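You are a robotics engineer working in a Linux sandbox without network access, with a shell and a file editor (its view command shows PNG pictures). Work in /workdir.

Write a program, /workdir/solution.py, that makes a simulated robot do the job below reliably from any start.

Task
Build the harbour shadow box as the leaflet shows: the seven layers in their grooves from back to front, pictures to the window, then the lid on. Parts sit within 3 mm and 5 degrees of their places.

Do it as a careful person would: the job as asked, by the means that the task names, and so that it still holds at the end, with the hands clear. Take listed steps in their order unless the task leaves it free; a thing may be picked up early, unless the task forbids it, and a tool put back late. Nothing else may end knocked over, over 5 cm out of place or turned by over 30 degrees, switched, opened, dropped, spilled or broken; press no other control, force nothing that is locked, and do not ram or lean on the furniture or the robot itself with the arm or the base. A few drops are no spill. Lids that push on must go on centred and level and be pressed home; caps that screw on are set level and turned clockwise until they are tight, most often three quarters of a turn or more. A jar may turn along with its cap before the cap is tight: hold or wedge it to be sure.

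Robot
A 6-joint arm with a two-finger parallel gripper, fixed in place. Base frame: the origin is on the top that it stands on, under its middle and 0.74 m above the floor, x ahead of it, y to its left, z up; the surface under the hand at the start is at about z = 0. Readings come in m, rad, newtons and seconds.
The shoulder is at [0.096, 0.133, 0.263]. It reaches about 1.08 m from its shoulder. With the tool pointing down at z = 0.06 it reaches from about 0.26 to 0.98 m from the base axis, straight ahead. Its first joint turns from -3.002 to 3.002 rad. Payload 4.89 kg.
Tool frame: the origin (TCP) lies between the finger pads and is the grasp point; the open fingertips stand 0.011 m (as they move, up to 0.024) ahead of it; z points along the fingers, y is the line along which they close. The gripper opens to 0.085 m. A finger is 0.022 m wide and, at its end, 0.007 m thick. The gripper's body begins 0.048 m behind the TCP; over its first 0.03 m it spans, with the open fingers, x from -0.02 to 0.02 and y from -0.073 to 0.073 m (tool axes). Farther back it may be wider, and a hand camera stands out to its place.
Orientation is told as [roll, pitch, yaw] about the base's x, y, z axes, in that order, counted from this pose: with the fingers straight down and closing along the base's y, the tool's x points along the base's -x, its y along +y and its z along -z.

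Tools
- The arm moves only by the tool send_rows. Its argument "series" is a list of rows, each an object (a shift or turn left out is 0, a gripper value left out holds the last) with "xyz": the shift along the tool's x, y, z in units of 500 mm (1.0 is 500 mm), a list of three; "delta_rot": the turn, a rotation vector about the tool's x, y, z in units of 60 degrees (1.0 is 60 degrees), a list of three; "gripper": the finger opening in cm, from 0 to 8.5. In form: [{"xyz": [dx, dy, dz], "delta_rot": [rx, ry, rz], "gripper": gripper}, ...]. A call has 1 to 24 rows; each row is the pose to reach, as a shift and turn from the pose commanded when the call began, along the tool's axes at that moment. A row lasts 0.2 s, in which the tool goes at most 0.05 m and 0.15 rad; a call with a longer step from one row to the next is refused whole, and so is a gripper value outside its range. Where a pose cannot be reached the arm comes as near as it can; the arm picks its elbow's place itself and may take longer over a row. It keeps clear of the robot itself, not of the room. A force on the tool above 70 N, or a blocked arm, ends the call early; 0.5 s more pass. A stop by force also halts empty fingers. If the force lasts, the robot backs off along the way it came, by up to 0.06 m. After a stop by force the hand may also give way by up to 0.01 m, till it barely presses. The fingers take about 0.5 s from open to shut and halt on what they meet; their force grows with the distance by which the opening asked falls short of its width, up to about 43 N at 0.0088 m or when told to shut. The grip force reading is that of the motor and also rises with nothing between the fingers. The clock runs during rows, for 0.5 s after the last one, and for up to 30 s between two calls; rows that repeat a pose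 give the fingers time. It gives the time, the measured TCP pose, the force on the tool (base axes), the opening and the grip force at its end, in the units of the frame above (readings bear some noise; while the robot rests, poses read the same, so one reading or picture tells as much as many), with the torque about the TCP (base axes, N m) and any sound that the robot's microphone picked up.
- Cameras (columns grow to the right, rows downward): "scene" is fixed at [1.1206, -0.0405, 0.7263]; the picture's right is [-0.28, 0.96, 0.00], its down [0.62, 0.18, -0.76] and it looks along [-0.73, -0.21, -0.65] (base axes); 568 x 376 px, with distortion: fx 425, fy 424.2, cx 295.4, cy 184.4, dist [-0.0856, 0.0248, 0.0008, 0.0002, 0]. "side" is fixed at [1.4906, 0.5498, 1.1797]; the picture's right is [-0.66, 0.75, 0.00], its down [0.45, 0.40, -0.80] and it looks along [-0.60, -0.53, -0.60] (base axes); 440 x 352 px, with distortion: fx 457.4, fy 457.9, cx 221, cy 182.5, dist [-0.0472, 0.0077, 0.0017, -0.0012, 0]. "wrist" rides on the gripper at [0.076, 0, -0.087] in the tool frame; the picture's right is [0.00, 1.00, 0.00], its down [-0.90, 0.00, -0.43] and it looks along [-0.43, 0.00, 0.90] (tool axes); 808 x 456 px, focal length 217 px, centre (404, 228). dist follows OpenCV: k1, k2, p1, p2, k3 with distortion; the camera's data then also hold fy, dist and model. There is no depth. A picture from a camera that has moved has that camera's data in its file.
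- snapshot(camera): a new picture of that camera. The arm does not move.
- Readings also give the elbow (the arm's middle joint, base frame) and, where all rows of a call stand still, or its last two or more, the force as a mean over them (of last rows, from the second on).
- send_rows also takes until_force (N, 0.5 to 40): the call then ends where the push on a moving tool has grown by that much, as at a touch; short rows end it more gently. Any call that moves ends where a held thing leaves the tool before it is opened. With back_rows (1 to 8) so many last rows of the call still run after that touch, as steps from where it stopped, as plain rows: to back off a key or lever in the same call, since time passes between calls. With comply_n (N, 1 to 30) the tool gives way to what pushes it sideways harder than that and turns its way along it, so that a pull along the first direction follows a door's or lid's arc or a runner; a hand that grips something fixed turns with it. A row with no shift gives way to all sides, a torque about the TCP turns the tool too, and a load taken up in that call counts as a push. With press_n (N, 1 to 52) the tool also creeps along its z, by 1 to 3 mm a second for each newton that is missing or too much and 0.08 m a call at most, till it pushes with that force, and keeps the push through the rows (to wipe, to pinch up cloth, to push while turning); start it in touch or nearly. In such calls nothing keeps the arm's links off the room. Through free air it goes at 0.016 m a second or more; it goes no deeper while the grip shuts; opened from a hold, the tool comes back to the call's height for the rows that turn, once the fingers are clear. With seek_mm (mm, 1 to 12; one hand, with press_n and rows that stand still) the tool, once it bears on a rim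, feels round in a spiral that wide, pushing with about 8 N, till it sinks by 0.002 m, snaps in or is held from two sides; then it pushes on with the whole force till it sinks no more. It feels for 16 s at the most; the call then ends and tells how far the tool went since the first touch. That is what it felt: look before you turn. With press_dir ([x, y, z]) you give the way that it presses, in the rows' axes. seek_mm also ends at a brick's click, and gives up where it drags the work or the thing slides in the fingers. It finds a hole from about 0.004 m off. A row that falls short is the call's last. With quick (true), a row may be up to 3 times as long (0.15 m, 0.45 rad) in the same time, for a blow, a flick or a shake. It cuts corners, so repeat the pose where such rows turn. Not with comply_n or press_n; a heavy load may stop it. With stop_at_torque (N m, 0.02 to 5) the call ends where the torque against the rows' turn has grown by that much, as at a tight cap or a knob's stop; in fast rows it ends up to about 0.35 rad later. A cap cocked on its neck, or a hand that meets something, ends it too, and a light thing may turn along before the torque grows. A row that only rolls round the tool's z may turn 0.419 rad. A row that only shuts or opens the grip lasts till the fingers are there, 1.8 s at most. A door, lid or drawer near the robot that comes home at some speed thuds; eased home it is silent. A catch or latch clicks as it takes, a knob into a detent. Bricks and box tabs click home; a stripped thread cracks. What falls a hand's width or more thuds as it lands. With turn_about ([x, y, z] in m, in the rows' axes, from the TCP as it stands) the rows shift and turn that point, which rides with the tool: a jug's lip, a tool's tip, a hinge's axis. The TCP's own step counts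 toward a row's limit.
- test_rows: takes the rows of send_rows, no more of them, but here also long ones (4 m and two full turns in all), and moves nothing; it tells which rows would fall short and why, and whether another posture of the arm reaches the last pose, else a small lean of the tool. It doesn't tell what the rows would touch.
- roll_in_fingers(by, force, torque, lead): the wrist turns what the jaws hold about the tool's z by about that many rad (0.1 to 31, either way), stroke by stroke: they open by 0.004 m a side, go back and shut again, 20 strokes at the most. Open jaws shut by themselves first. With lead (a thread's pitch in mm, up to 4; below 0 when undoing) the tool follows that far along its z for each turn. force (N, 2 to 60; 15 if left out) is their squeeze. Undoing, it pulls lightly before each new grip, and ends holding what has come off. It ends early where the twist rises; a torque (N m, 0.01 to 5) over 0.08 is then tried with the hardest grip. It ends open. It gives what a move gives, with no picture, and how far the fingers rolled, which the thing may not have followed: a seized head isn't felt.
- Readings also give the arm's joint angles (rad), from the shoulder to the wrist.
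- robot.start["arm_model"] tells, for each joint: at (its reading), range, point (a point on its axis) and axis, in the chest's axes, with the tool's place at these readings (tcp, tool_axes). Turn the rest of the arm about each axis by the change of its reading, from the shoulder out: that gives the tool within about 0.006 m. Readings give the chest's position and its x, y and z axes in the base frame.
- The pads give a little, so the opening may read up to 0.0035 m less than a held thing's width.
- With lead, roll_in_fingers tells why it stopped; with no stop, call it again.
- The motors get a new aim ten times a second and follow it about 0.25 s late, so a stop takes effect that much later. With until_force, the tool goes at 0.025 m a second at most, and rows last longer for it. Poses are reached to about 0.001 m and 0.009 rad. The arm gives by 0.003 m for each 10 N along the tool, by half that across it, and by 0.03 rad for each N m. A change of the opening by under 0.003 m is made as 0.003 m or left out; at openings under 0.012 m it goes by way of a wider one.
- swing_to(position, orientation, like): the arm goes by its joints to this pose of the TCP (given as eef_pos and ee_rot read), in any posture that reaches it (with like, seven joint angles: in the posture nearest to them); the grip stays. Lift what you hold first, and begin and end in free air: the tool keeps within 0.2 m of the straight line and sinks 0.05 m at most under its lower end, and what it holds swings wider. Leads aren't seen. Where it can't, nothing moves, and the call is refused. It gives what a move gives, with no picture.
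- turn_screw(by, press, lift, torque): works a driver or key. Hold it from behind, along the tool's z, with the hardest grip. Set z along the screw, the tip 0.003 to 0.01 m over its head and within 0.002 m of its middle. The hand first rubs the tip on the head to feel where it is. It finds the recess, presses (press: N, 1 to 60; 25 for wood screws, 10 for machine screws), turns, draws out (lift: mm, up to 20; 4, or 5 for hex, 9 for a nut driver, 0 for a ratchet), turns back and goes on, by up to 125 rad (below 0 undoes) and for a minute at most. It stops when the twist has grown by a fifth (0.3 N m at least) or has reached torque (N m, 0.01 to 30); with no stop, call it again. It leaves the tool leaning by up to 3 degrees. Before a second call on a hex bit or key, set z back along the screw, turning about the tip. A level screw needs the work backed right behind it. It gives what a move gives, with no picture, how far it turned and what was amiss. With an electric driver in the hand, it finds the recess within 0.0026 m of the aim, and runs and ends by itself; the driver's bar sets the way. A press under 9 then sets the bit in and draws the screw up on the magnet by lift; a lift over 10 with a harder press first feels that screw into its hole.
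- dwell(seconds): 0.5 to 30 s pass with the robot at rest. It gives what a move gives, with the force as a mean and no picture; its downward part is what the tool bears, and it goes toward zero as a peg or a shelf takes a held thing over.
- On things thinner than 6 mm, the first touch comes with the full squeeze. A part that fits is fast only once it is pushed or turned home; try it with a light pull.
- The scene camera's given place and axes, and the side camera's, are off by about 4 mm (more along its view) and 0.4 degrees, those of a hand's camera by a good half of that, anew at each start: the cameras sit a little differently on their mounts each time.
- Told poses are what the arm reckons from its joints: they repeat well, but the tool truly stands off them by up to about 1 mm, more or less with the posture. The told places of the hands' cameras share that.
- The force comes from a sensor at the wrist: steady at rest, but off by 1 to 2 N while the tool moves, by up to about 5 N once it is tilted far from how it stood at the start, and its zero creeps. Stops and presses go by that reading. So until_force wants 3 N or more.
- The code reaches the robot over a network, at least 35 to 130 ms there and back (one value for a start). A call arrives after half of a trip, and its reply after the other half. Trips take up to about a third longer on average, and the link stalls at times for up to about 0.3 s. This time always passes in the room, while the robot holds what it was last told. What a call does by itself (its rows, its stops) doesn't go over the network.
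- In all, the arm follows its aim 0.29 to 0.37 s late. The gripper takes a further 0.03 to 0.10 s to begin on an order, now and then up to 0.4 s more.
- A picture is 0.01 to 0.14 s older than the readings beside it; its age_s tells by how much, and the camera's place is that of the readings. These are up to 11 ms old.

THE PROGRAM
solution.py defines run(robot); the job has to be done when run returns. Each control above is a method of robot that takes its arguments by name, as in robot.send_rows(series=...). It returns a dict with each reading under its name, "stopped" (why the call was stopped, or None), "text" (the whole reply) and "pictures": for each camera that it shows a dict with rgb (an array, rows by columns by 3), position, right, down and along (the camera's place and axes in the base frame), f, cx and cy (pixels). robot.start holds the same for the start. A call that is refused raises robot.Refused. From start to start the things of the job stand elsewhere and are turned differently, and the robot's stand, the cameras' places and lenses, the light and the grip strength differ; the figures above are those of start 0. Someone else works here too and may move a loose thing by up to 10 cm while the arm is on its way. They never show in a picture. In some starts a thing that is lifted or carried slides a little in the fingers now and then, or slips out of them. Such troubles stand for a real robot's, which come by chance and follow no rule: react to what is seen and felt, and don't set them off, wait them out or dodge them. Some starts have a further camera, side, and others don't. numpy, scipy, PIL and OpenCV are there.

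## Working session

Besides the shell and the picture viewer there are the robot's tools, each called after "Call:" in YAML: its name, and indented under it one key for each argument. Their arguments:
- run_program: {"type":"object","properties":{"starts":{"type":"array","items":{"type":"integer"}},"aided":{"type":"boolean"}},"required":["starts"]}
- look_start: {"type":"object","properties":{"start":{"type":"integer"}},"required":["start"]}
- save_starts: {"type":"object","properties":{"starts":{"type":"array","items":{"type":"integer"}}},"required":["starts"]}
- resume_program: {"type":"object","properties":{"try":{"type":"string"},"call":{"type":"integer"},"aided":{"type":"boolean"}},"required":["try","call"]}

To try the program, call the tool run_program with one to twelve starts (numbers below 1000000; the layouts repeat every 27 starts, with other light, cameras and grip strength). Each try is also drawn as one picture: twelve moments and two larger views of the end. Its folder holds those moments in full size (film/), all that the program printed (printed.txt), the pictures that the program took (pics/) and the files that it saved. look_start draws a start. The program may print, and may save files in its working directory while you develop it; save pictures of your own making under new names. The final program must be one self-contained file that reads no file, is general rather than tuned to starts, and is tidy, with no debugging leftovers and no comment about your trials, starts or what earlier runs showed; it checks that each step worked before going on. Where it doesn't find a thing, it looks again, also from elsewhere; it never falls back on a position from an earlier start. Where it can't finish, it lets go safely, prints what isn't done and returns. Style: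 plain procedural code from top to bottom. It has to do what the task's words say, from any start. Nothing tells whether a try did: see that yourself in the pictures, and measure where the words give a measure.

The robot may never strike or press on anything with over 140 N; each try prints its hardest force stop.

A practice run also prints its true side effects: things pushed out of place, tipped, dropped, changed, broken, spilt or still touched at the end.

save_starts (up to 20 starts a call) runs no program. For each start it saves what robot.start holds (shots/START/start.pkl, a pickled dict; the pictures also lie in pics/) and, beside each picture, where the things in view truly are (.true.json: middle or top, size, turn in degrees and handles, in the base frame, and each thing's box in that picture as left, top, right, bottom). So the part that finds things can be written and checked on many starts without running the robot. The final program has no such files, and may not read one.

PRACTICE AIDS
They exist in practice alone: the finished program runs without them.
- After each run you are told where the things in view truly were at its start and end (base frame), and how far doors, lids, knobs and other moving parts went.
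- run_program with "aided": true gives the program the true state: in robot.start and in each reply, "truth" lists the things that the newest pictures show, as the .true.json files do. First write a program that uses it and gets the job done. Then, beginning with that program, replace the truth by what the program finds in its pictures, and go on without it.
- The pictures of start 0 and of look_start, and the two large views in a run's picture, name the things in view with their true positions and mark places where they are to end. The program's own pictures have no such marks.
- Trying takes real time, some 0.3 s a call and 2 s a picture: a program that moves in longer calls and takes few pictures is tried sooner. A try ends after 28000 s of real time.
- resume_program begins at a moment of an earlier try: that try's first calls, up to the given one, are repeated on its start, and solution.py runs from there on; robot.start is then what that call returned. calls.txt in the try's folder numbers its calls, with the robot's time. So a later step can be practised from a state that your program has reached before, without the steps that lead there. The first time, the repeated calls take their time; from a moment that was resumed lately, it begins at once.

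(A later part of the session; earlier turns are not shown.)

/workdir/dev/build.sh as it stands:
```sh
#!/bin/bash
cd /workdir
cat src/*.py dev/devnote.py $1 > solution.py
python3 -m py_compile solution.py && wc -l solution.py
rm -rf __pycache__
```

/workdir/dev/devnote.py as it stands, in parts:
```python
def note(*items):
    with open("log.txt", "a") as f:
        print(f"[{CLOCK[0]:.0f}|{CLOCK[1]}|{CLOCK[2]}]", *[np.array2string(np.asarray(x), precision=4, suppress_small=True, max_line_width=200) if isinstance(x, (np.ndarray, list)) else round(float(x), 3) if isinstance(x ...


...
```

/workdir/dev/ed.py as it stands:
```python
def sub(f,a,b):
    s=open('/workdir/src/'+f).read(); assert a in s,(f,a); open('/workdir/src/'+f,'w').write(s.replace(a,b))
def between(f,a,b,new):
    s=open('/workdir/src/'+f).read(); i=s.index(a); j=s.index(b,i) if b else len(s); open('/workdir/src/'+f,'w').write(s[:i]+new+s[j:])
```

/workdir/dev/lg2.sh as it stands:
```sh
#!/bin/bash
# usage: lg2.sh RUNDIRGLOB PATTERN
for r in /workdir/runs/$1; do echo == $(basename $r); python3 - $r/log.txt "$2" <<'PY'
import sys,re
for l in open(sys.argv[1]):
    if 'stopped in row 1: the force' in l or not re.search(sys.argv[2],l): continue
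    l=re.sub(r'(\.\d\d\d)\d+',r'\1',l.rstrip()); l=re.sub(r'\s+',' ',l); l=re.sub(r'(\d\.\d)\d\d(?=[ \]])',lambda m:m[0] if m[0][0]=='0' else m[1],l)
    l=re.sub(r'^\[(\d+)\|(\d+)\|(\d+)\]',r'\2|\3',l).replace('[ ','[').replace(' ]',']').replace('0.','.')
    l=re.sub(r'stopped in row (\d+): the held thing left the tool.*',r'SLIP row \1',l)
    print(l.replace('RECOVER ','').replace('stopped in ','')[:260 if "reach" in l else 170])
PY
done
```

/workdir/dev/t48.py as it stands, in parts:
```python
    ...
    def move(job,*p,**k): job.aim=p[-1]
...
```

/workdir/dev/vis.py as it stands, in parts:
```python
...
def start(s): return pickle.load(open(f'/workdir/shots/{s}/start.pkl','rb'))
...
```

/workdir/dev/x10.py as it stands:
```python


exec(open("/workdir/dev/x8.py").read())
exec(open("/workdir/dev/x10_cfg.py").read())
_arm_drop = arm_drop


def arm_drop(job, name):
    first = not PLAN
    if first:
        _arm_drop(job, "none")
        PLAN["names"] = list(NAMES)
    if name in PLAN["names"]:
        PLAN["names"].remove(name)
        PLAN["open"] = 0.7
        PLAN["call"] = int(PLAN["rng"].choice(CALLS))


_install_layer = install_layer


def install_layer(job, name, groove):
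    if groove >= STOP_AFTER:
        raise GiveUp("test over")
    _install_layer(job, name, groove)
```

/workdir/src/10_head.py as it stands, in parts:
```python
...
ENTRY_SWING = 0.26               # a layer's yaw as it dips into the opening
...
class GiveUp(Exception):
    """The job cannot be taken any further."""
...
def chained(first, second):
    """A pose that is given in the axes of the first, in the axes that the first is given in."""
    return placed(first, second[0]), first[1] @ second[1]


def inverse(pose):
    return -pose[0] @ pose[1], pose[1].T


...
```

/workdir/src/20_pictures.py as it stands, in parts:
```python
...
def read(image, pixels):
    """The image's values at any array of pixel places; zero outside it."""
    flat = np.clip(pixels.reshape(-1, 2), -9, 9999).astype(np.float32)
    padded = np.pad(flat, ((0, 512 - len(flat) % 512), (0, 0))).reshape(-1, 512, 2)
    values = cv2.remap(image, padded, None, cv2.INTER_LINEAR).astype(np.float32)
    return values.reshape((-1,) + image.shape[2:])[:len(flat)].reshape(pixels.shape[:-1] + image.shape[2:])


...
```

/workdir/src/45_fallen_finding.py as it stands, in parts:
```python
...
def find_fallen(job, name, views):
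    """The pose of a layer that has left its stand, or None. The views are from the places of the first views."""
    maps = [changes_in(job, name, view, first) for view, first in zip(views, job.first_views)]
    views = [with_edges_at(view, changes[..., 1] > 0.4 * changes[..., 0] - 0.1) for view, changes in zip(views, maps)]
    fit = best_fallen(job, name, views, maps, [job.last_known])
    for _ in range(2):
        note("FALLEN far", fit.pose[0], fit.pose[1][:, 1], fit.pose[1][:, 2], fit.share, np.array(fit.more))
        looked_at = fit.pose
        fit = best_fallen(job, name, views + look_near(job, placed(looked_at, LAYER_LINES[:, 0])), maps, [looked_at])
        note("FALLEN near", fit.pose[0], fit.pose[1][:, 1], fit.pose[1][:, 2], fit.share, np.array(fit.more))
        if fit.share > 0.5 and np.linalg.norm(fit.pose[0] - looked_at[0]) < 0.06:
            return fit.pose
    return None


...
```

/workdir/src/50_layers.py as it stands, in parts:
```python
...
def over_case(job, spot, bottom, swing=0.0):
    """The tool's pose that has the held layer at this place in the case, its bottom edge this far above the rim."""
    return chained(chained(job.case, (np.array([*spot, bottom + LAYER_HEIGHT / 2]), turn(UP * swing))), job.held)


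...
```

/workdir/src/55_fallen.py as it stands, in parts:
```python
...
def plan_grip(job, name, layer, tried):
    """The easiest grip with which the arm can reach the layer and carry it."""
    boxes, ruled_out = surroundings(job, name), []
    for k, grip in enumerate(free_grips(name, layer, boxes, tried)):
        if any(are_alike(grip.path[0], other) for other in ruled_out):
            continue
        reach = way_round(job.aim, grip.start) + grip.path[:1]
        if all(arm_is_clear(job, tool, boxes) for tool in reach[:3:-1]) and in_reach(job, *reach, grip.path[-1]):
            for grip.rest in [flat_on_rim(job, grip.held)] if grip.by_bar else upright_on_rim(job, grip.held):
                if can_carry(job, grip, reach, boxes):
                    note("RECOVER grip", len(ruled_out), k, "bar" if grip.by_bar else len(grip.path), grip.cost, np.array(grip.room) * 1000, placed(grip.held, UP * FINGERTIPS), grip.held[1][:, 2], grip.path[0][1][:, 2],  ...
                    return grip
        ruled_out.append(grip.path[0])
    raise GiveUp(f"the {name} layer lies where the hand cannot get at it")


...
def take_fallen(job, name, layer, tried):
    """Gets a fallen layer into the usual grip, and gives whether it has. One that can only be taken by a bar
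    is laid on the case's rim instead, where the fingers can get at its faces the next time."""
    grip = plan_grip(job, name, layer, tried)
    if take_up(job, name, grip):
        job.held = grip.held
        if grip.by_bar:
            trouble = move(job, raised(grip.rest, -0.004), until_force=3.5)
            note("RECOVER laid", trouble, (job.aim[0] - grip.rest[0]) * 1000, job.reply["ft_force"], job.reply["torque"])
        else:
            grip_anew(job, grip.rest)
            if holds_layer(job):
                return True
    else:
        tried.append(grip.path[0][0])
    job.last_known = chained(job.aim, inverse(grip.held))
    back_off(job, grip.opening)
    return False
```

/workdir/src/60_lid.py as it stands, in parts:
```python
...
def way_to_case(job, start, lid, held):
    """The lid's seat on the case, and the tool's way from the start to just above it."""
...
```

```bash
cd /workdir; python3 - <<'E'
exec(open('dev/ed.py').read())
sub('55_fallen.py','''    raise GiveUp(f"the {name} layer lies where the hand cannot get at it")
''','''    return None
''')
sub('55_fallen.py','can reach the layer and carry it."""','can reach the layer and carry it, or None."""')
sub('55_fallen.py','''    grip = plan_grip(job, name, layer, tried)
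''','''    grip = plan_grip(job, name, layer, tried)
    if grip is None:
        return False
''')
E
sed -i "s/l.replace('\[ ','\[').replace(' \]','\]').replace('0.','.')/XX/" dev/lg2.sh; python3 - <<'E'
s=open('/workdir/dev/lg2.sh').read()
s=s.replace(".replace('0.','.')","; l=re.sub(r'(?<!\\d)0\\.','.',l)")
open('/workdir/dev/lg2.sh','w').write(s)
E
dev/lg2.sh 042_start55 'TRUE'; dev/build.sh dev/x10.py
```

```text
== 042_start55
79|38 TRUE found sun [.255 -.421 .026] 180.0 180 [.025 .027] off [-.291 -.031 .541] n,u [.999 .999]
111|40 TRUE slide [-60.139 -.289 1.32] .136 90 1.0
1715 solution.py
```

Call:
run_program:
  starts: [55,63,68,69,70,71,72,73,74,75]
  aided: true

```text
start 55: the program ran to its end; ended at 223 s after 110 calls; force stops 0; side effects: none; picture: runs/043_start55/film.png
truly, at the start (base frame, m): sun layer middle [0.255, -0.426, 0.066], turned -180.0 degrees; cloud layer middle [0.705, -0.261, 0.066], turned -180.0 degrees; cliff layer middle [0.705, -0.421, 0.066], turned -180.0 degrees; boat layer middle [0.255, -0.301, 0.066], turned -180.0 degrees; whale layer middle [0.705, -0.181, 0.066], turned 180.0 degrees; surf layer middle [0.255, -0.364, 0.066], turned -180.0 degrees; kelp layer middle [0.705, -0.341, 0.066], turned -180.0 degrees; shadow box lid middle [0.255, -0.2, 0.027], turned -180.0 degrees; shadow box case middle [0.48, -0.255, 0.078], turned -180.0 degrees; shadow box project board middle [0.48, -0.295, 0.013], turned -180.0 degrees
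truly, at the end (base frame, m): sun layer middle [0.479, -0.294, 0.082], turned -180.0 degrees; cloud layer middle [0.705, -0.261, 0.066], turned -180.0 degrees; cliff layer middle [0.705, -0.421, 0.066], turned -180.0 degrees; boat layer middle [0.255, -0.301, 0.066], turned -180.0 degrees; whale layer middle [0.705, -0.181, 0.066], turned -180.0 degrees; surf layer middle [0.255, -0.361, 0.066], turned -180.0 degrees; kelp layer middle [0.705, -0.341, 0.066], turned -180.0 degrees; shadow box lid middle [0.255, -0.2, 0.027], turned -180.0 degrees; shadow box case middle [0.48, -0.255, 0.078], turned -180.0 degrees; shadow box project board middle [0.48, -0.295, 0.013], turned -180.0 degrees; shadow box leaflet middle [0.461, -0.565, 0.133], turned -180.0 degrees
Stopped: test over. Not done: cloud, cliff, boat, whale, surf, kelp, lid.

start 63: the program ran to its end; ended at 208 s after 114 calls; force stops 0; side effects: none; picture: runs/043_start63/film.png
truly, at the start (base frame, m): sun layer middle [0.255, -0.426, 0.066], turned -180.0 degrees; cloud layer middle [0.705, -0.261, 0.066], turned -180.0 degrees; cliff layer middle [0.705, -0.421, 0.066], turned -180.0 degrees; boat layer middle [0.255, -0.301, 0.066], turned -180.0 degrees; whale layer middle [0.705, -0.181, 0.066], turned 180.0 degrees; surf layer middle [0.255, -0.364, 0.066], turned -180.0 degrees; kelp layer middle [0.705, -0.341, 0.066], turned -180.0 degrees; shadow box lid middle [0.255, -0.2, 0.027], turned -180.0 degrees; shadow box case middle [0.48, -0.255, 0.078], turned -180.0 degrees; shadow box project board middle [0.48, -0.295, 0.013], turned -180.0 degrees; shadow box leaflet middle [0.465, -0.569, 0.133], turned -179.0 degrees
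truly, at the end (base frame, m): sun layer middle [0.48, -0.294, 0.082], turned -180.0 degrees; cloud layer middle [0.705, -0.261, 0.066], turned -180.0 degrees; cliff layer middle [0.705, -0.421, 0.066], turned -180.0 degrees; boat layer middle [0.255, -0.301, 0.066], turned -180.0 degrees; whale layer middle [0.705, -0.181, 0.066], turned -180.0 degrees; surf layer middle [0.255, -0.364, 0.066], turned -180.0 degrees; kelp layer middle [0.705, -0.341, 0.066], turned -180.0 degrees; shadow box lid middle [0.255, -0.2, 0.027], turned -180.0 degrees; shadow box case middle [0.48, -0.255, 0.078], turned -180.0 degrees; shadow box project board middle [0.48, -0.295, 0.013], turned -180.0 degrees; shadow box leaflet middle [0.465, -0.569, 0.133], turned -179.0 degrees
Stopped: test over. Not done: cloud, cliff, boat, whale, surf, kelp, lid.

start 68: the program ran to its end; ended at 212 s after 109 calls; force stops 0; side effects: none; picture: runs/043_start68/film.png
truly, at the start (base frame, m): sun layer middle [0.255, -0.427, 0.066], turned -180.0 degrees; cloud layer middle [0.705, -0.262, 0.066], turned -180.0 degrees; cliff layer middle [0.705, -0.422, 0.066], turned -180.0 degrees; boat layer middle [0.255, -0.302, 0.066], turned -180.0 degrees; whale layer middle [0.705, -0.182, 0.066], turned 180.0 degrees; surf layer middle [0.255, -0.365, 0.066], turned -180.0 degrees; kelp layer middle [0.705, -0.342, 0.066], turned -180.0 degrees; shadow box lid middle [0.255, -0.2, 0.027], turned -180.0 degrees; shadow box case middle [0.48, -0.255, 0.078], turned -180.0 degrees; shadow box project board middle [0.48, -0.295, 0.013], turned -180.0 degrees; shadow box leaflet middle [0.475, -0.576, 0.133], turned 180.0 degrees
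truly, at the end (base frame, m): sun layer middle [0.48, -0.294, 0.082], turned -180.0 degrees; cloud layer middle [0.705, -0.262, 0.066], turned -180.0 degrees; cliff layer middle [0.705, -0.422, 0.066], turned -180.0 degrees; boat layer middle [0.255, -0.302, 0.066], turned -180.0 degrees; whale layer middle [0.705, -0.182, 0.066], turned -180.0 degrees; surf layer middle [0.255, -0.361, 0.066], turned -180.0 degrees; kelp layer middle [0.705, -0.342, 0.066], turned -180.0 degrees; shadow box lid middle [0.255, -0.2, 0.027], turned -180.0 degrees; shadow box case middle [0.48, -0.255, 0.078], turned -180.0 degrees; shadow box project board middle [0.48, -0.295, 0.013], turned -180.0 degrees; shadow box leaflet middle [0.475, -0.576, 0.133], turned 180.0 degrees
Stopped: test over. Not done: cloud, cliff, boat, whale, surf, kelp, lid.

start 69: the program ran to its end; ended at 228 s after 110 calls; force stops 0; side effects: none; picture: runs/043_start69/film.png
truly, at the start (base frame, m): sun layer middle [0.255, -0.426, 0.066], turned -180.0 degrees; cloud layer middle [0.705, -0.261, 0.066], turned -180.0 degrees; cliff layer middle [0.705, -0.421, 0.066], turned -180.0 degrees; boat layer middle [0.255, -0.301, 0.066], turned -180.0 degrees; whale layer middle [0.705, -0.181, 0.066], turned 180.0 degrees; surf layer middle [0.255, -0.364, 0.066], turned -180.0 degrees; kelp layer middle [0.705, -0.341, 0.066], turned -180.0 degrees; shadow box lid middle [0.255, -0.2, 0.027], turned -180.0 degrees; shadow box case middle [0.48, -0.255, 0.078], turned -180.0 degrees; shadow box project board middle [0.48, -0.295, 0.013], turned -180.0 degrees; shadow box leaflet middle [0.521, -0.567, 0.133], turned 178.0 degrees
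truly, at the end (base frame, m): sun layer middle [0.48, -0.294, 0.082], turned 180.0 degrees; cloud layer middle [0.705, -0.261, 0.066], turned -180.0 degrees; cliff layer middle [0.705, -0.421, 0.066], turned -180.0 degrees; boat layer middle [0.255, -0.301, 0.066], turned -180.0 degrees; whale layer middle [0.705, -0.181, 0.066], turned -180.0 degrees; surf layer middle [0.255, -0.361, 0.066], turned -180.0 degrees; kelp layer middle [0.705, -0.341, 0.066], turned -180.0 degrees; shadow box lid middle [0.255, -0.2, 0.027], turned -180.0 degrees; shadow box case middle [0.48, -0.255, 0.078], turned 180.0 degrees; shadow box project board middle [0.48, -0.295, 0.013], turned -180.0 degrees; shadow box leaflet middle [0.521, -0.567, 0.133], turned 178.0 degrees
Stopped: test over. Not done: cloud, cliff, boat, whale, surf, kelp, lid.

start 70: the program ran to its end; ended at 222 s after 111 calls; force stops 0; side effects: none; picture: runs/043_start70/film.png
truly, at the start (base frame, m): sun layer middle [0.205, -0.376, 0.066], turned -180.0 degrees; cloud layer middle [0.655, -0.211, 0.066], turned -180.0 degrees; cliff layer middle [0.655, -0.371, 0.066], turned -180.0 degrees; boat layer middle [0.205, -0.251, 0.066], turned -180.0 degrees; whale layer middle [0.655, -0.131, 0.066], turned 180.0 degrees; surf layer middle [0.205, -0.314, 0.066], turned -180.0 degrees; kelp layer middle [0.655, -0.291, 0.066], turned -180.0 degrees; shadow box lid middle [0.205, -0.15, 0.027], turned -180.0 degrees; shadow box leaflet middle [0.386, -0.515, 0.133], turned -179.0 degrees; shadow box case middle [0.43, -0.205, 0.078], turned -180.0 degrees; shadow box project board middle [0.43, -0.245, 0.013], turned -180.0 degrees
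truly, at the end (base frame, m): sun layer middle [0.43, -0.244, 0.082], turned 180.0 degrees; cloud layer middle [0.655, -0.211, 0.066], turned -180.0 degrees; cliff layer middle [0.655, -0.371, 0.066], turned -180.0 degrees; boat layer middle [0.205, -0.251, 0.066], turned -180.0 degrees; whale layer middle [0.655, -0.131, 0.066], turned -180.0 degrees; surf layer middle [0.205, -0.311, 0.066], turned -180.0 degrees; kelp layer middle [0.655, -0.291, 0.066], turned -180.0 degrees; shadow box lid middle [0.205, -0.15, 0.027], turned -180.0 degrees; shadow box case middle [0.43, -0.205, 0.078], turned 180.0 degrees; shadow box project board middle [0.43, -0.245, 0.013], turned -180.0 degrees; shadow box leaflet middle [0.386, -0.515, 0.133], turned -179.0 degrees
Stopped: test over. Not done: cloud, cliff, boat, whale, surf, kelp, lid.

start 71: the program ran to its end; ended at 230 s after 130 calls; force stops 0; side effects: none; picture: runs/043_start71/film.png
truly, at the start (base frame, m): sun layer middle [0.255, -0.426, 0.066], turned -180.0 degrees; cloud layer middle [0.705, -0.261, 0.066], turned -180.0 degrees; cliff layer middle [0.705, -0.421, 0.066], turned -180.0 degrees; boat layer middle [0.255, -0.301, 0.066], turned -180.0 degrees; whale layer middle [0.705, -0.181, 0.066], turned 180.0 degrees; surf layer middle [0.255, -0.364, 0.066], turned -180.0 degrees; kelp layer middle [0.705, -0.341, 0.066], turned -180.0 degrees; shadow box lid middle [0.255, -0.2, 0.027], turned -180.0 degrees; shadow box leaflet middle [0.492, -0.571, 0.133], turned 179.0 degrees
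truly, at the end (base frame, m): sun layer middle [0.479, -0.294, 0.082], turned -180.0 degrees; cloud layer middle [0.705, -0.262, 0.066], turned -180.0 degrees; cliff layer middle [0.705, -0.422, 0.066], turned -180.0 degrees; boat layer middle [0.255, -0.3, 0.066], turned -180.0 degrees; whale layer middle [0.705, -0.182, 0.066], turned -180.0 degrees; surf layer middle [0.255, -0.361, 0.066], turned -180.0 degrees; kelp layer middle [0.705, -0.342, 0.066], turned -180.0 degrees; shadow box lid middle [0.255, -0.2, 0.027], turned -180.0 degrees; shadow box case middle [0.48, -0.255, 0.078], turned -180.0 degrees; shadow box project board middle [0.48, -0.295, 0.013], turned -180.0 degrees; shadow box leaflet middle [0.492, -0.571, 0.133], turned 179.0 degrees
Stopped: test over. Not done: cloud, cliff, boat, whale, surf, kelp, lid.

start 72: the program ran to its end; ended at 221 s after 108 calls; force stops 0; side effects: none; picture: runs/043_start72/film.png
truly, at the start (base frame, m): sun layer middle [0.204, -0.376, 0.066], turned -180.0 degrees; cloud layer middle [0.654, -0.211, 0.066], turned -180.0 degrees; cliff layer middle [0.654, -0.371, 0.066], turned -180.0 degrees; boat layer middle [0.204, -0.251, 0.066], turned -180.0 degrees; whale layer middle [0.654, -0.131, 0.066], turned -180.0 degrees; surf layer middle [0.204, -0.314, 0.066], turned -180.0 degrees; kelp layer middle [0.654, -0.291, 0.066], turned -180.0 degrees; shadow box lid middle [0.204, -0.15, 0.027], turned -180.0 degrees; shadow box case middle [0.429, -0.205, 0.078], turned -180.0 degrees
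truly, at the end (base frame, m): sun layer middle [0.43, -0.243, 0.082], turned -180.0 degrees; cloud layer middle [0.654, -0.211, 0.066], turned -180.0 degrees; cliff layer middle [0.654, -0.371, 0.066], turned -180.0 degrees; boat layer middle [0.204, -0.251, 0.066], turned -180.0 degrees; whale layer middle [0.654, -0.131, 0.066], turned -180.0 degrees; surf layer middle [0.204, -0.31, 0.066], turned -180.0 degrees; kelp layer middle [0.654, -0.291, 0.066], turned -180.0 degrees; shadow box lid middle [0.204, -0.15, 0.027], turned -180.0 degrees; shadow box case middle [0.429, -0.205, 0.078], turned -180.0 degrees; shadow box project board middle [0.429, -0.245, 0.013], turned -180.0 degrees; shadow box leaflet middle [0.436, -0.518, 0.133], turned 179.0 degrees
Stopped: test over. Not done: cloud, cliff, boat, whale, surf, kelp, lid.

start 73: the program ran to its end; ended at 200 s after 104 calls; force stops 0; side effects: none; picture: runs/043_start73/film.png
truly, at the start (base frame, m): sun layer middle [0.255, -0.426, 0.066], turned -180.0 degrees; cloud layer middle [0.705, -0.261, 0.066], turned -180.0 degrees; cliff layer middle [0.705, -0.421, 0.066], turned -180.0 degrees; boat layer middle [0.255, -0.301, 0.066], turned -180.0 degrees; whale layer middle [0.705, -0.181, 0.066], turned 180.0 degrees; surf layer middle [0.255, -0.364, 0.066], turned -180.0 degrees; kelp layer middle [0.705, -0.341, 0.066], turned -180.0 degrees; shadow box lid middle [0.255, -0.2, 0.027], turned -180.0 degrees; shadow box case middle [0.48, -0.255, 0.078], turned -180.0 degrees; shadow box project board middle [0.48, -0.295, 0.013], turned -180.0 degrees
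truly, at the end (base frame, m): sun layer middle [0.48, -0.294, 0.082], turned 180.0 degrees; cloud layer middle [0.705, -0.261, 0.066], turned -180.0 degrees; cliff layer middle [0.705, -0.421, 0.066], turned -180.0 degrees; boat layer middle [0.255, -0.301, 0.066], turned -180.0 degrees; whale layer middle [0.705, -0.181, 0.066], turned -180.0 degrees; surf layer middle [0.255, -0.364, 0.066], turned -180.0 degrees; kelp layer middle [0.705, -0.341, 0.066], turned -180.0 degrees; shadow box lid middle [0.255, -0.2, 0.027], turned -180.0 degrees; shadow box case middle [0.48, -0.255, 0.078], turned 180.0 degrees; shadow box project board middle [0.48, -0.295, 0.013], turned -180.0 degrees; shadow box leaflet middle [0.477, -0.57, 0.133], turned -180.0 degrees
Stopped: test over. Not done: cloud, cliff, boat, whale, surf, kelp, lid.

start 74: the program ran to its end; ended at 224 s after 108 calls; force stops 0; side effects: none; picture: runs/043_start74/film.png
truly, at the start (base frame, m): sun layer middle [0.254, -0.426, 0.066], turned -180.0 degrees; cloud layer middle [0.704, -0.261, 0.066], turned -180.0 degrees; cliff layer middle [0.704, -0.421, 0.066], turned -180.0 degrees; boat layer middle [0.254, -0.301, 0.066], turned -180.0 degrees; whale layer middle [0.704, -0.181, 0.066], turned -180.0 degrees; surf layer middle [0.254, -0.364, 0.066], turned -180.0 degrees; kelp layer middle [0.704, -0.341, 0.066], turned -180.0 degrees; shadow box lid middle [0.254, -0.2, 0.027], turned -180.0 degrees; shadow box case middle [0.479, -0.255, 0.078], turned -180.0 degrees
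truly, at the end (base frame, m): sun layer middle [0.478, -0.294, 0.082], turned 180.0 degrees; cloud layer middle [0.704, -0.261, 0.066], turned -180.0 degrees; cliff layer middle [0.704, -0.421, 0.066], turned -180.0 degrees; boat layer middle [0.254, -0.301, 0.066], turned -180.0 degrees; whale layer middle [0.704, -0.181, 0.066], turned -180.0 degrees; surf layer middle [0.254, -0.364, 0.066], turned -180.0 degrees; kelp layer middle [0.704, -0.341, 0.066], turned -180.0 degrees; shadow box lid middle [0.254, -0.2, 0.027], turned -180.0 degrees; shadow box case middle [0.479, -0.255, 0.078], turned 180.0 degrees; shadow box project board middle [0.479, -0.295, 0.013], turned -180.0 degrees; shadow box leaflet middle [0.448, -0.572, 0.133], turned -179.0 degrees
Stopped: test over. Not done: cloud, cliff, boat, whale, surf, kelp, lid.

start 75: the program ran to its end; ended at 223 s after 109 calls; force stops 0; side effects: none; picture: runs/043_start75/film.png
truly, at the start (base frame, m): sun layer middle [0.254, -0.376, 0.066], turned -180.0 degrees; cloud layer middle [0.704, -0.211, 0.066], turned -180.0 degrees; cliff layer middle [0.704, -0.371, 0.066], turned -180.0 degrees; boat layer middle [0.254, -0.251, 0.066], turned -180.0 degrees; whale layer middle [0.704, -0.131, 0.066], turned -180.0 degrees; surf layer middle [0.254, -0.314, 0.066], turned -180.0 degrees; kelp layer middle [0.704, -0.291, 0.066], turned -180.0 degrees; shadow box lid middle [0.254, -0.15, 0.027], turned -180.0 degrees; shadow box case middle [0.479, -0.205, 0.078], turned -180.0 degrees; shadow box project board middle [0.479, -0.245, 0.013], turned -180.0 degrees
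truly, at the end (base frame, m): sun layer middle [0.48, -0.243, 0.082], turned -180.0 degrees; cloud layer middle [0.704, -0.211, 0.066], turned -180.0 degrees; cliff layer middle [0.704, -0.371, 0.066], turned -180.0 degrees; boat layer middle [0.254, -0.251, 0.066], turned -180.0 degrees; whale layer middle [0.704, -0.131, 0.066], turned -180.0 degrees; surf layer middle [0.254, -0.31, 0.066], turned -180.0 degrees; kelp layer middle [0.704, -0.291, 0.066], turned -180.0 degrees; shadow box lid middle [0.254, -0.15, 0.027], turned -180.0 degrees; shadow box case middle [0.48, -0.205, 0.078], turned -180.0 degrees; shadow box project board middle [0.479, -0.245, 0.013], turned -180.0 degrees; shadow box leaflet middle [0.487, -0.516, 0.133], turned -179.0 degrees
Stopped: test over. Not done: cloud, cliff, boat, whale, surf, kelp, lid.
```

```bash
cd /workdir; cp -r src src_v3; dev/build.sh dev/x8.py
```

```text
1776 solution.py
```

Call:
run_program:
  starts: [76,77,78,79,80,81,82,83]
  aided: true

```text
start 76: the program ran to its end; ended at 919 s after 442 calls; force stops 0; side effects: none; picture: runs/044_start76/film.png
truly, at the start (base frame, m): sun layer middle [0.254, -0.376, 0.066], turned -180.0 degrees; cloud layer middle [0.704, -0.211, 0.066], turned -180.0 degrees; cliff layer middle [0.704, -0.371, 0.066], turned -180.0 degrees; boat layer middle [0.254, -0.251, 0.066], turned -180.0 degrees; whale layer middle [0.704, -0.131, 0.066], turned -180.0 degrees; surf layer middle [0.254, -0.314, 0.066], turned -180.0 degrees; kelp layer middle [0.704, -0.291, 0.066], turned -180.0 degrees; shadow box lid middle [0.254, -0.15, 0.027], turned -180.0 degrees; shadow box case middle [0.479, -0.205, 0.078], turned -180.0 degrees
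truly, at the end (base frame, m): sun layer middle [0.48, -0.243, 0.082], turned -180.0 degrees; cloud layer middle [0.48, -0.231, 0.082], turned -180.0 degrees; cliff layer middle [0.479, -0.218, 0.082], turned -180.0 degrees; boat layer middle [0.479, -0.205, 0.082], turned -180.0 degrees; whale layer middle [0.48, -0.192, 0.082], turned -180.0 degrees; surf layer middle [0.48, -0.179, 0.082], turned -180.0 degrees; kelp layer middle [0.479, -0.166, 0.082], turned -180.0 degrees; shadow box lid middle [0.479, -0.204, 0.159], turned -180.0 degrees; shadow box case middle [0.48, -0.205, 0.078], turned -180.0 degrees; shadow box project board middle [0.479, -0.245, 0.013], turned -180.0 degrees; shadow box leaflet middle [0.429, -0.511, 0.133], turned 180.0 degrees
The shadow box is built.

start 77: the program ran to its end; ended at 1352 s after 603 calls; force stops 0; side effects: none; picture: runs/044_start77/film.png
truly, at the start (base frame, m): sun layer middle [0.254, -0.326, 0.066], turned -180.0 degrees; cloud layer middle [0.704, -0.161, 0.066], turned -180.0 degrees; cliff layer middle [0.704, -0.321, 0.066], turned -180.0 degrees; boat layer middle [0.254, -0.201, 0.066], turned -180.0 degrees; whale layer middle [0.704, -0.081, 0.066], turned -180.0 degrees; surf layer middle [0.254, -0.264, 0.066], turned -180.0 degrees; kelp layer middle [0.704, -0.241, 0.066], turned -180.0 degrees; shadow box lid middle [0.254, -0.1, 0.027], turned -180.0 degrees; shadow box case middle [0.479, -0.155, 0.078], turned -180.0 degrees; shadow box project board middle [0.479, -0.195, 0.013], turned -180.0 degrees
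truly, at the end (base frame, m): sun layer middle [0.48, -0.193, 0.082], turned -180.0 degrees; cloud layer middle [0.48, -0.181, 0.082], turned -180.0 degrees; cliff layer middle [0.48, -0.168, 0.082], turned -180.0 degrees; boat layer middle [0.48, -0.155, 0.082], turned -180.0 degrees; whale layer middle [0.48, -0.142, 0.082], turned -180.0 degrees; surf layer middle [0.48, -0.129, 0.082], turned -180.0 degrees; kelp layer middle [0.48, -0.116, 0.082], turned -180.0 degrees; shadow box lid middle [0.48, -0.155, 0.159], turned -180.0 degrees; shadow box case middle [0.48, -0.155, 0.078], turned -180.0 degrees; shadow box project board middle [0.479, -0.195, 0.013], turned -180.0 degrees; shadow box leaflet middle [0.451, -0.47, 0.133], turned -180.0 degrees
The shadow box is built.

start 78: the program ran to its end; ended at 1031 s after 519 calls; force stops 0; side effects: none; picture: runs/044_start78/film.png
truly, at the start (base frame, m): sun layer middle [0.255, -0.426, 0.066], turned -180.0 degrees; cloud layer middle [0.705, -0.261, 0.066], turned -180.0 degrees; cliff layer middle [0.705, -0.421, 0.066], turned -180.0 degrees; boat layer middle [0.255, -0.301, 0.066], turned -180.0 degrees; whale layer middle [0.705, -0.181, 0.066], turned 180.0 degrees; surf layer middle [0.255, -0.364, 0.066], turned -180.0 degrees; kelp layer middle [0.705, -0.341, 0.066], turned -180.0 degrees; shadow box lid middle [0.255, -0.2, 0.027], turned -180.0 degrees; shadow box leaflet middle [0.492, -0.564, 0.133], turned -180.0 degrees
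truly, at the end (base frame, m): sun layer middle [0.479, -0.294, 0.082], turned 180.0 degrees; cloud layer middle [0.479, -0.281, 0.082], turned 180.0 degrees; cliff layer middle [0.48, -0.268, 0.082], turned 180.0 degrees; boat layer middle [0.48, -0.255, 0.082], turned 180.0 degrees; whale layer middle [0.479, -0.242, 0.082], turned 180.0 degrees; surf layer middle [0.48, -0.229, 0.082], turned 180.0 degrees; kelp layer middle [0.479, -0.216, 0.082], turned 180.0 degrees; shadow box lid middle [0.48, -0.256, 0.159], turned 180.0 degrees; shadow box case middle [0.48, -0.255, 0.078], turned 180.0 degrees; shadow box project board middle [0.48, -0.295, 0.013], turned 180.0 degrees; shadow box leaflet middle [0.492, -0.564, 0.133], turned -180.0 degrees
The shadow box is built.

start 79: the program ran to its end; ended at 675 s after 359 calls; force stops 0; side effects: none; picture: runs/044_start79/film.png
truly, at the start (base frame, m): sun layer middle [0.255, -0.426, 0.066], turned -180.0 degrees; cloud layer middle [0.705, -0.261, 0.066], turned -180.0 degrees; cliff layer middle [0.705, -0.421, 0.066], turned -180.0 degrees; boat layer middle [0.255, -0.301, 0.066], turned -180.0 degrees; whale layer middle [0.705, -0.181, 0.066], turned 180.0 degrees; surf layer middle [0.255, -0.364, 0.066], turned -180.0 degrees; kelp layer middle [0.705, -0.341, 0.066], turned -180.0 degrees; shadow box lid middle [0.255, -0.2, 0.027], turned -180.0 degrees; shadow box leaflet middle [0.535, -0.569, 0.133], turned 179.0 degrees; shadow box case middle [0.48, -0.255, 0.078], turned -180.0 degrees; shadow box project board middle [0.48, -0.295, 0.013], turned -180.0 degrees
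truly, at the end (base frame, m): sun layer middle [0.479, -0.294, 0.082], turned 180.0 degrees; cloud layer middle [0.479, -0.281, 0.082], turned 180.0 degrees; cliff layer middle [0.479, -0.268, 0.082], turned 180.0 degrees; boat layer middle [0.479, -0.255, 0.082], turned 180.0 degrees; whale layer middle [0.479, -0.242, 0.082], turned -180.0 degrees; surf layer middle [0.479, -0.229, 0.082], turned 180.0 degrees; kelp layer middle [0.479, -0.216, 0.082], turned -180.0 degrees; shadow box lid middle [0.48, -0.255, 0.159], turned 180.0 degrees; shadow box case middle [0.479, -0.255, 0.078], turned 180.0 degrees; shadow box project board middle [0.48, -0.295, 0.013], turned -180.0 degrees; shadow box leaflet middle [0.535, -0.569, 0.133], turned 179.0 degrees
The shadow box is built.

start 80: the program ran to its end; ended at 1035 s after 497 calls; force stops 0; side effects: none; picture: runs/044_start80/film.png
truly, at the start (base frame, m): sun layer middle [0.255, -0.426, 0.066], turned -180.0 degrees; cloud layer middle [0.705, -0.261, 0.066], turned -180.0 degrees; cliff layer middle [0.705, -0.421, 0.066], turned -180.0 degrees; boat layer middle [0.255, -0.301, 0.066], turned -180.0 degrees; whale layer middle [0.705, -0.181, 0.066], turned 180.0 degrees; surf layer middle [0.255, -0.364, 0.066], turned -180.0 degrees; kelp layer middle [0.705, -0.341, 0.066], turned -180.0 degrees; shadow box lid middle [0.255, -0.2, 0.027], turned -180.0 degrees; shadow box leaflet middle [0.463, -0.571, 0.133], turned -179.0 degrees; shadow box case middle [0.48, -0.255, 0.078], turned -180.0 degrees
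truly, at the end (base frame, m): sun layer middle [0.48, -0.294, 0.082], turned 180.0 degrees; cloud layer middle [0.48, -0.281, 0.082], turned 180.0 degrees; cliff layer middle [0.48, -0.268, 0.082], turned 180.0 degrees; boat layer middle [0.48, -0.255, 0.082], turned -180.0 degrees; whale layer middle [0.48, -0.242, 0.082], turned -180.0 degrees; surf layer middle [0.481, -0.23, 0.082], turned 180.0 degrees; kelp layer middle [0.48, -0.217, 0.082], turned 180.0 degrees; shadow box lid middle [0.481, -0.255, 0.159], turned 180.0 degrees; shadow box case middle [0.48, -0.255, 0.078], turned 180.0 degrees; shadow box project board middle [0.48, -0.295, 0.013], turned 180.0 degrees; shadow box leaflet middle [0.463, -0.571, 0.133], turned -179.0 degrees
The shadow box is built.

start 81: the program ran to its end; ended at 915 s after 430 calls; force stops 0; side effects: none; picture: runs/044_start81/film.png
truly, at the start (base frame, m): sun layer middle [0.254, -0.426, 0.066], turned -180.0 degrees; cloud layer middle [0.704, -0.261, 0.066], turned -180.0 degrees; cliff layer middle [0.704, -0.421, 0.066], turned -180.0 degrees; boat layer middle [0.254, -0.301, 0.066], turned -180.0 degrees; whale layer middle [0.704, -0.181, 0.066], turned -180.0 degrees; surf layer middle [0.254, -0.364, 0.066], turned -180.0 degrees; kelp layer middle [0.704, -0.341, 0.066], turned -180.0 degrees; shadow box lid middle [0.254, -0.2, 0.027], turned -180.0 degrees; shadow box case middle [0.479, -0.255, 0.078], turned -180.0 degrees; shadow box project board middle [0.479, -0.295, 0.013], turned -180.0 degrees
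truly, at the end (base frame, m): sun layer middle [0.479, -0.293, 0.082], turned -180.0 degrees; cloud layer middle [0.479, -0.28, 0.082], turned 180.0 degrees; cliff layer middle [0.479, -0.268, 0.082], turned 180.0 degrees; boat layer middle [0.48, -0.255, 0.082], turned 180.0 degrees; whale layer middle [0.479, -0.241, 0.082], turned 180.0 degrees; surf layer middle [0.48, -0.229, 0.082], turned -180.0 degrees; kelp layer middle [0.48, -0.215, 0.082], turned 180.0 degrees; shadow box lid middle [0.48, -0.254, 0.159], turned -180.0 degrees; shadow box case middle [0.479, -0.255, 0.078], turned 180.0 degrees; shadow box project board middle [0.479, -0.295, 0.013], turned -180.0 degrees; shadow box leaflet middle [0.527, -0.571, 0.133], turned 179.0 degrees
The shadow box is built.

start 82: the program ran to its end; ended at 1122 s after 551 calls; force stops 0; side effects: none; picture: runs/044_start82/film.png
truly, at the start (base frame, m): sun layer middle [0.254, -0.426, 0.066], turned -180.0 degrees; cloud layer middle [0.704, -0.261, 0.066], turned -180.0 degrees; cliff layer middle [0.704, -0.421, 0.066], turned -180.0 degrees; boat layer middle [0.254, -0.301, 0.066], turned -180.0 degrees; whale layer middle [0.704, -0.181, 0.066], turned 180.0 degrees; surf layer middle [0.254, -0.364, 0.066], turned -180.0 degrees; kelp layer middle [0.704, -0.341, 0.066], turned -180.0 degrees; shadow box lid middle [0.254, -0.2, 0.027], turned -180.0 degrees; shadow box case middle [0.479, -0.255, 0.078], turned -180.0 degrees; shadow box project board middle [0.479, -0.295, 0.013], turned -180.0 degrees; shadow box leaflet middle [0.46, -0.565, 0.133], turned -180.0 degrees
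truly, at the end (base frame, m): sun layer middle [0.48, -0.294, 0.082], turned -180.0 degrees; cloud layer middle [0.48, -0.281, 0.082], turned -180.0 degrees; cliff layer middle [0.48, -0.268, 0.082], turned -180.0 degrees; boat layer middle [0.48, -0.255, 0.082], turned -180.0 degrees; whale layer middle [0.479, -0.242, 0.082], turned -180.0 degrees; surf layer middle [0.479, -0.229, 0.082], turned 180.0 degrees; kelp layer middle [0.479, -0.216, 0.082], turned -180.0 degrees; shadow box lid middle [0.479, -0.254, 0.159], turned -180.0 degrees; shadow box case middle [0.479, -0.255, 0.078], turned -180.0 degrees; shadow box project board middle [0.479, -0.295, 0.013], turned -180.0 degrees; shadow box leaflet middle [0.46, -0.565, 0.133], turned -180.0 degrees
The shadow box is built.

start 83: the program ran to its end; ended at 894 s after 439 calls; force stops 0; side effects: none; picture: runs/044_start83/film.png
truly, at the start (base frame, m): sun layer middle [0.204, -0.376, 0.066], turned -180.0 degrees; cloud layer middle [0.654, -0.211, 0.066], turned -180.0 degrees; cliff layer middle [0.654, -0.371, 0.066], turned -180.0 degrees; boat layer middle [0.204, -0.251, 0.066], turned -180.0 degrees; whale layer middle [0.654, -0.131, 0.066], turned -180.0 degrees; surf layer middle [0.204, -0.314, 0.066], turned -180.0 degrees; kelp layer middle [0.654, -0.291, 0.066], turned -180.0 degrees; shadow box lid middle [0.204, -0.15, 0.027], turned -180.0 degrees; shadow box case middle [0.429, -0.205, 0.078], turned -180.0 degrees
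truly, at the end (base frame, m): sun layer middle [0.429, -0.241, 0.082], turned 180.0 degrees; cloud layer middle [0.429, -0.228, 0.082], turned 180.0 degrees; cliff layer middle [0.429, -0.215, 0.082], turned 180.0 degrees; boat layer middle [0.429, -0.202, 0.082], turned 180.0 degrees; whale layer middle [0.429, -0.189, 0.082], turned 180.0 degrees; surf layer middle [0.43, -0.176, 0.082], turned 180.0 degrees; kelp layer middle [0.43, -0.163, 0.082], turned 180.0 degrees; shadow box lid middle [0.428, -0.202, 0.159], turned 180.0 degrees; shadow box case middle [0.429, -0.202, 0.078], turned 180.0 degrees; shadow box project board middle [0.428, -0.243, 0.013], turned 180.0 degrees; shadow box leaflet middle [0.445, -0.527, 0.133], turned 180.0 degrees
The shadow box is built.
```

```bash
cd /workdir; dev/lg2.sh '044_start83' 'RECOVER|TRUE found|STOP|case anew|LEANT|PLAN|Error' | cut -c1-150 | head -50; grep -l 'LEANT\|Traceback' runs/04[234]*/log.txt; cat > dev/x11.py <<'E'


_lower, _set_lid, _install_layer = lower_into_groove, set_lid_on_case, install_layer
MODE = {}


def install_layer(job, name, groove):
    MODE.setdefault("kind", int(job.robot.start["pictures"]["scene"]["rgb"].sum()) % 3)
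    note("MODE", MODE["kind"])
    if MODE["kind"] < 2:
        _install_layer(job, name, groove)


def lower_into_groove(job, entry, spot):
    if job.todo[0] == ("sun", "cloud")[MODE["kind"]]:
        move(job, over_case(job, entry, -0.0035, ENTRY_SWING), until_force=3.5)
        raise GiveUp("test")
    return _lower(job, entry, spot)


def set_lid_on_case(job):
    seat, way = way_to_case(job, job.aim, chained(job.aim, inverse(job.held)), job.held)
    move(job, *way, step=0.03, turn_step=0.1, rests=1)
    raise GiveUp("test")
E
dev/build.sh dev/x11.py
```

```text
== 044_start83
45|21 PLAN cliff kelp sun
46|21 STOP [.280 -.319 .295] [. .002 -.361] [1. -.8 -.4] .0 .1 row 6: SELF DROP the held thing left the tool
85|40 TRUE found sun [.235 -.338 .063] 173.0 109 [.009 .118] off [-1.3 -1.9 .012] n,u [1. 1.]
87|40 grip 0 0 1 .4 [1.9 11.0] [.054 . .043] [. . -1.] [-.044 -.331 -.942] -.124 .951
89|40 at grasp None .0 [.5 -.5 -.8]
90|40 shut .002 [1.1 -1.4 .3] [.02 .22 .06] [.142 -.132 .276] [-.001 -.000 .002]
91|40 clear [. . 35.] None [. . 50.] [.7 -.7 -.8]
95|40 stood [.53 -.269 .423] [1.3 .2 1.4] [-.05 .18 .01]
123|48 stood [.482 -.865 -.539] [. . -.1] [.06 .02 .05]
147|54 STOP [.529 -.278 .295] [.005 .003 -.602] [. -.1 -.5] .0 .0 row 8: SELF DROP the held thing left the tool
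192|77 TRUE found cliff [.57 -.299 .066] 155.0 97 [.009 .122] off [-1.0 -1.4 .283] n,u [1. 1.]
194|77 grip 0 0 1 .109 [16.1 23.4] [-.027 . .043] [. . -1.] [-.052 -.115 -.992] -.428 .951
196|77 at grasp None .0 [-.1 -.2 -.6]
197|77 shut .002 [-.7 -1.4 .4] [-.03 -.02 .1] [-.123 -.197 .301] [-.000 -. .000]
198|77 clear [. -8. 35.] None [. . 50.] [.2 .1 .2]
201|77 stood [.524 .231 1.1] [. .2 1.4] [-.03 .02 .01]
292|112 TRUE found surf [.204 -.31 .066] -180.0 93 [.009 .123] off [-1.1 .101 3.0] n,u [.999 .999]
294|112 grip 4 8 1 .157 [78.1 25.7] [-.003 . .043] [-.258 . -.965] [-.258 -.085 -.962] -.01 .951
296|112 at grasp None .0 [. .2 .6]
297|112 shut .002 [-1.2 -2.8 .6] [.11 -.13 .07] [.351 -.606 .450] [.005 .001 -.001]
298|112 clear [. . 35.] touch [.1 .9 -34.8] [-.8 1.6 1.1]
299|112 clear [. . 20.] touch [-.2 .7 -17.8] [-1.7 .6 2.5]
300|112 STOP [.207 -.303 .131] [-.082 .257 -.024] [-2.1 1. 2.] .002 22.7 row 2: the force on the tool changed by as much a
300|112 clear [. 16. .] touch [-.2 -15.6 -.3] [-2.1 1. 2.]
301|112 clear [. . 20.] touch [. .1 -19.4] [-.9 2.2 2.7]
326|121 case anew [.430 -.201 .146] [-.012 -.000 -.003] .985
328|121 stood [-.082 -.265 1.4] [.2 .4 .7] [-.03 .06 .02]
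359|130 STOP [.430 -.174 .261] [-.014 -.002 .187] [.3 .1 -.1] .0 .1 row 0: SELF DROP the held thing left the tool
392|147 TRUE found kelp [.454 -.239 .148] -155.0 0 [.147 .149] off [-1.1 .55 .294] n,u [1. 1.]
394|147 grip 7 17 1 .748 [17.6 7.3] [-.009 . .047] [-.707 . -.707] [-.936 .349 .000] 1.21 .944
397|147 at grasp None .0 [-4.4 -2. 5.2]
398|147 shut .002 [-3.6 -2.4 5.] [-.21 -.67 -.48] [.210 -.305 .111] [.002 .001 .002]
399|147 clear [. . 6.] None [. . 50.] [-4.3 -1.6 4.7]
403|147 stood [-.110 -.230 1.1] [-1.3 -2.8 2.3] [.36 -.09 -.04]
runs/042_start63/log.txt
1714 solution.py
```

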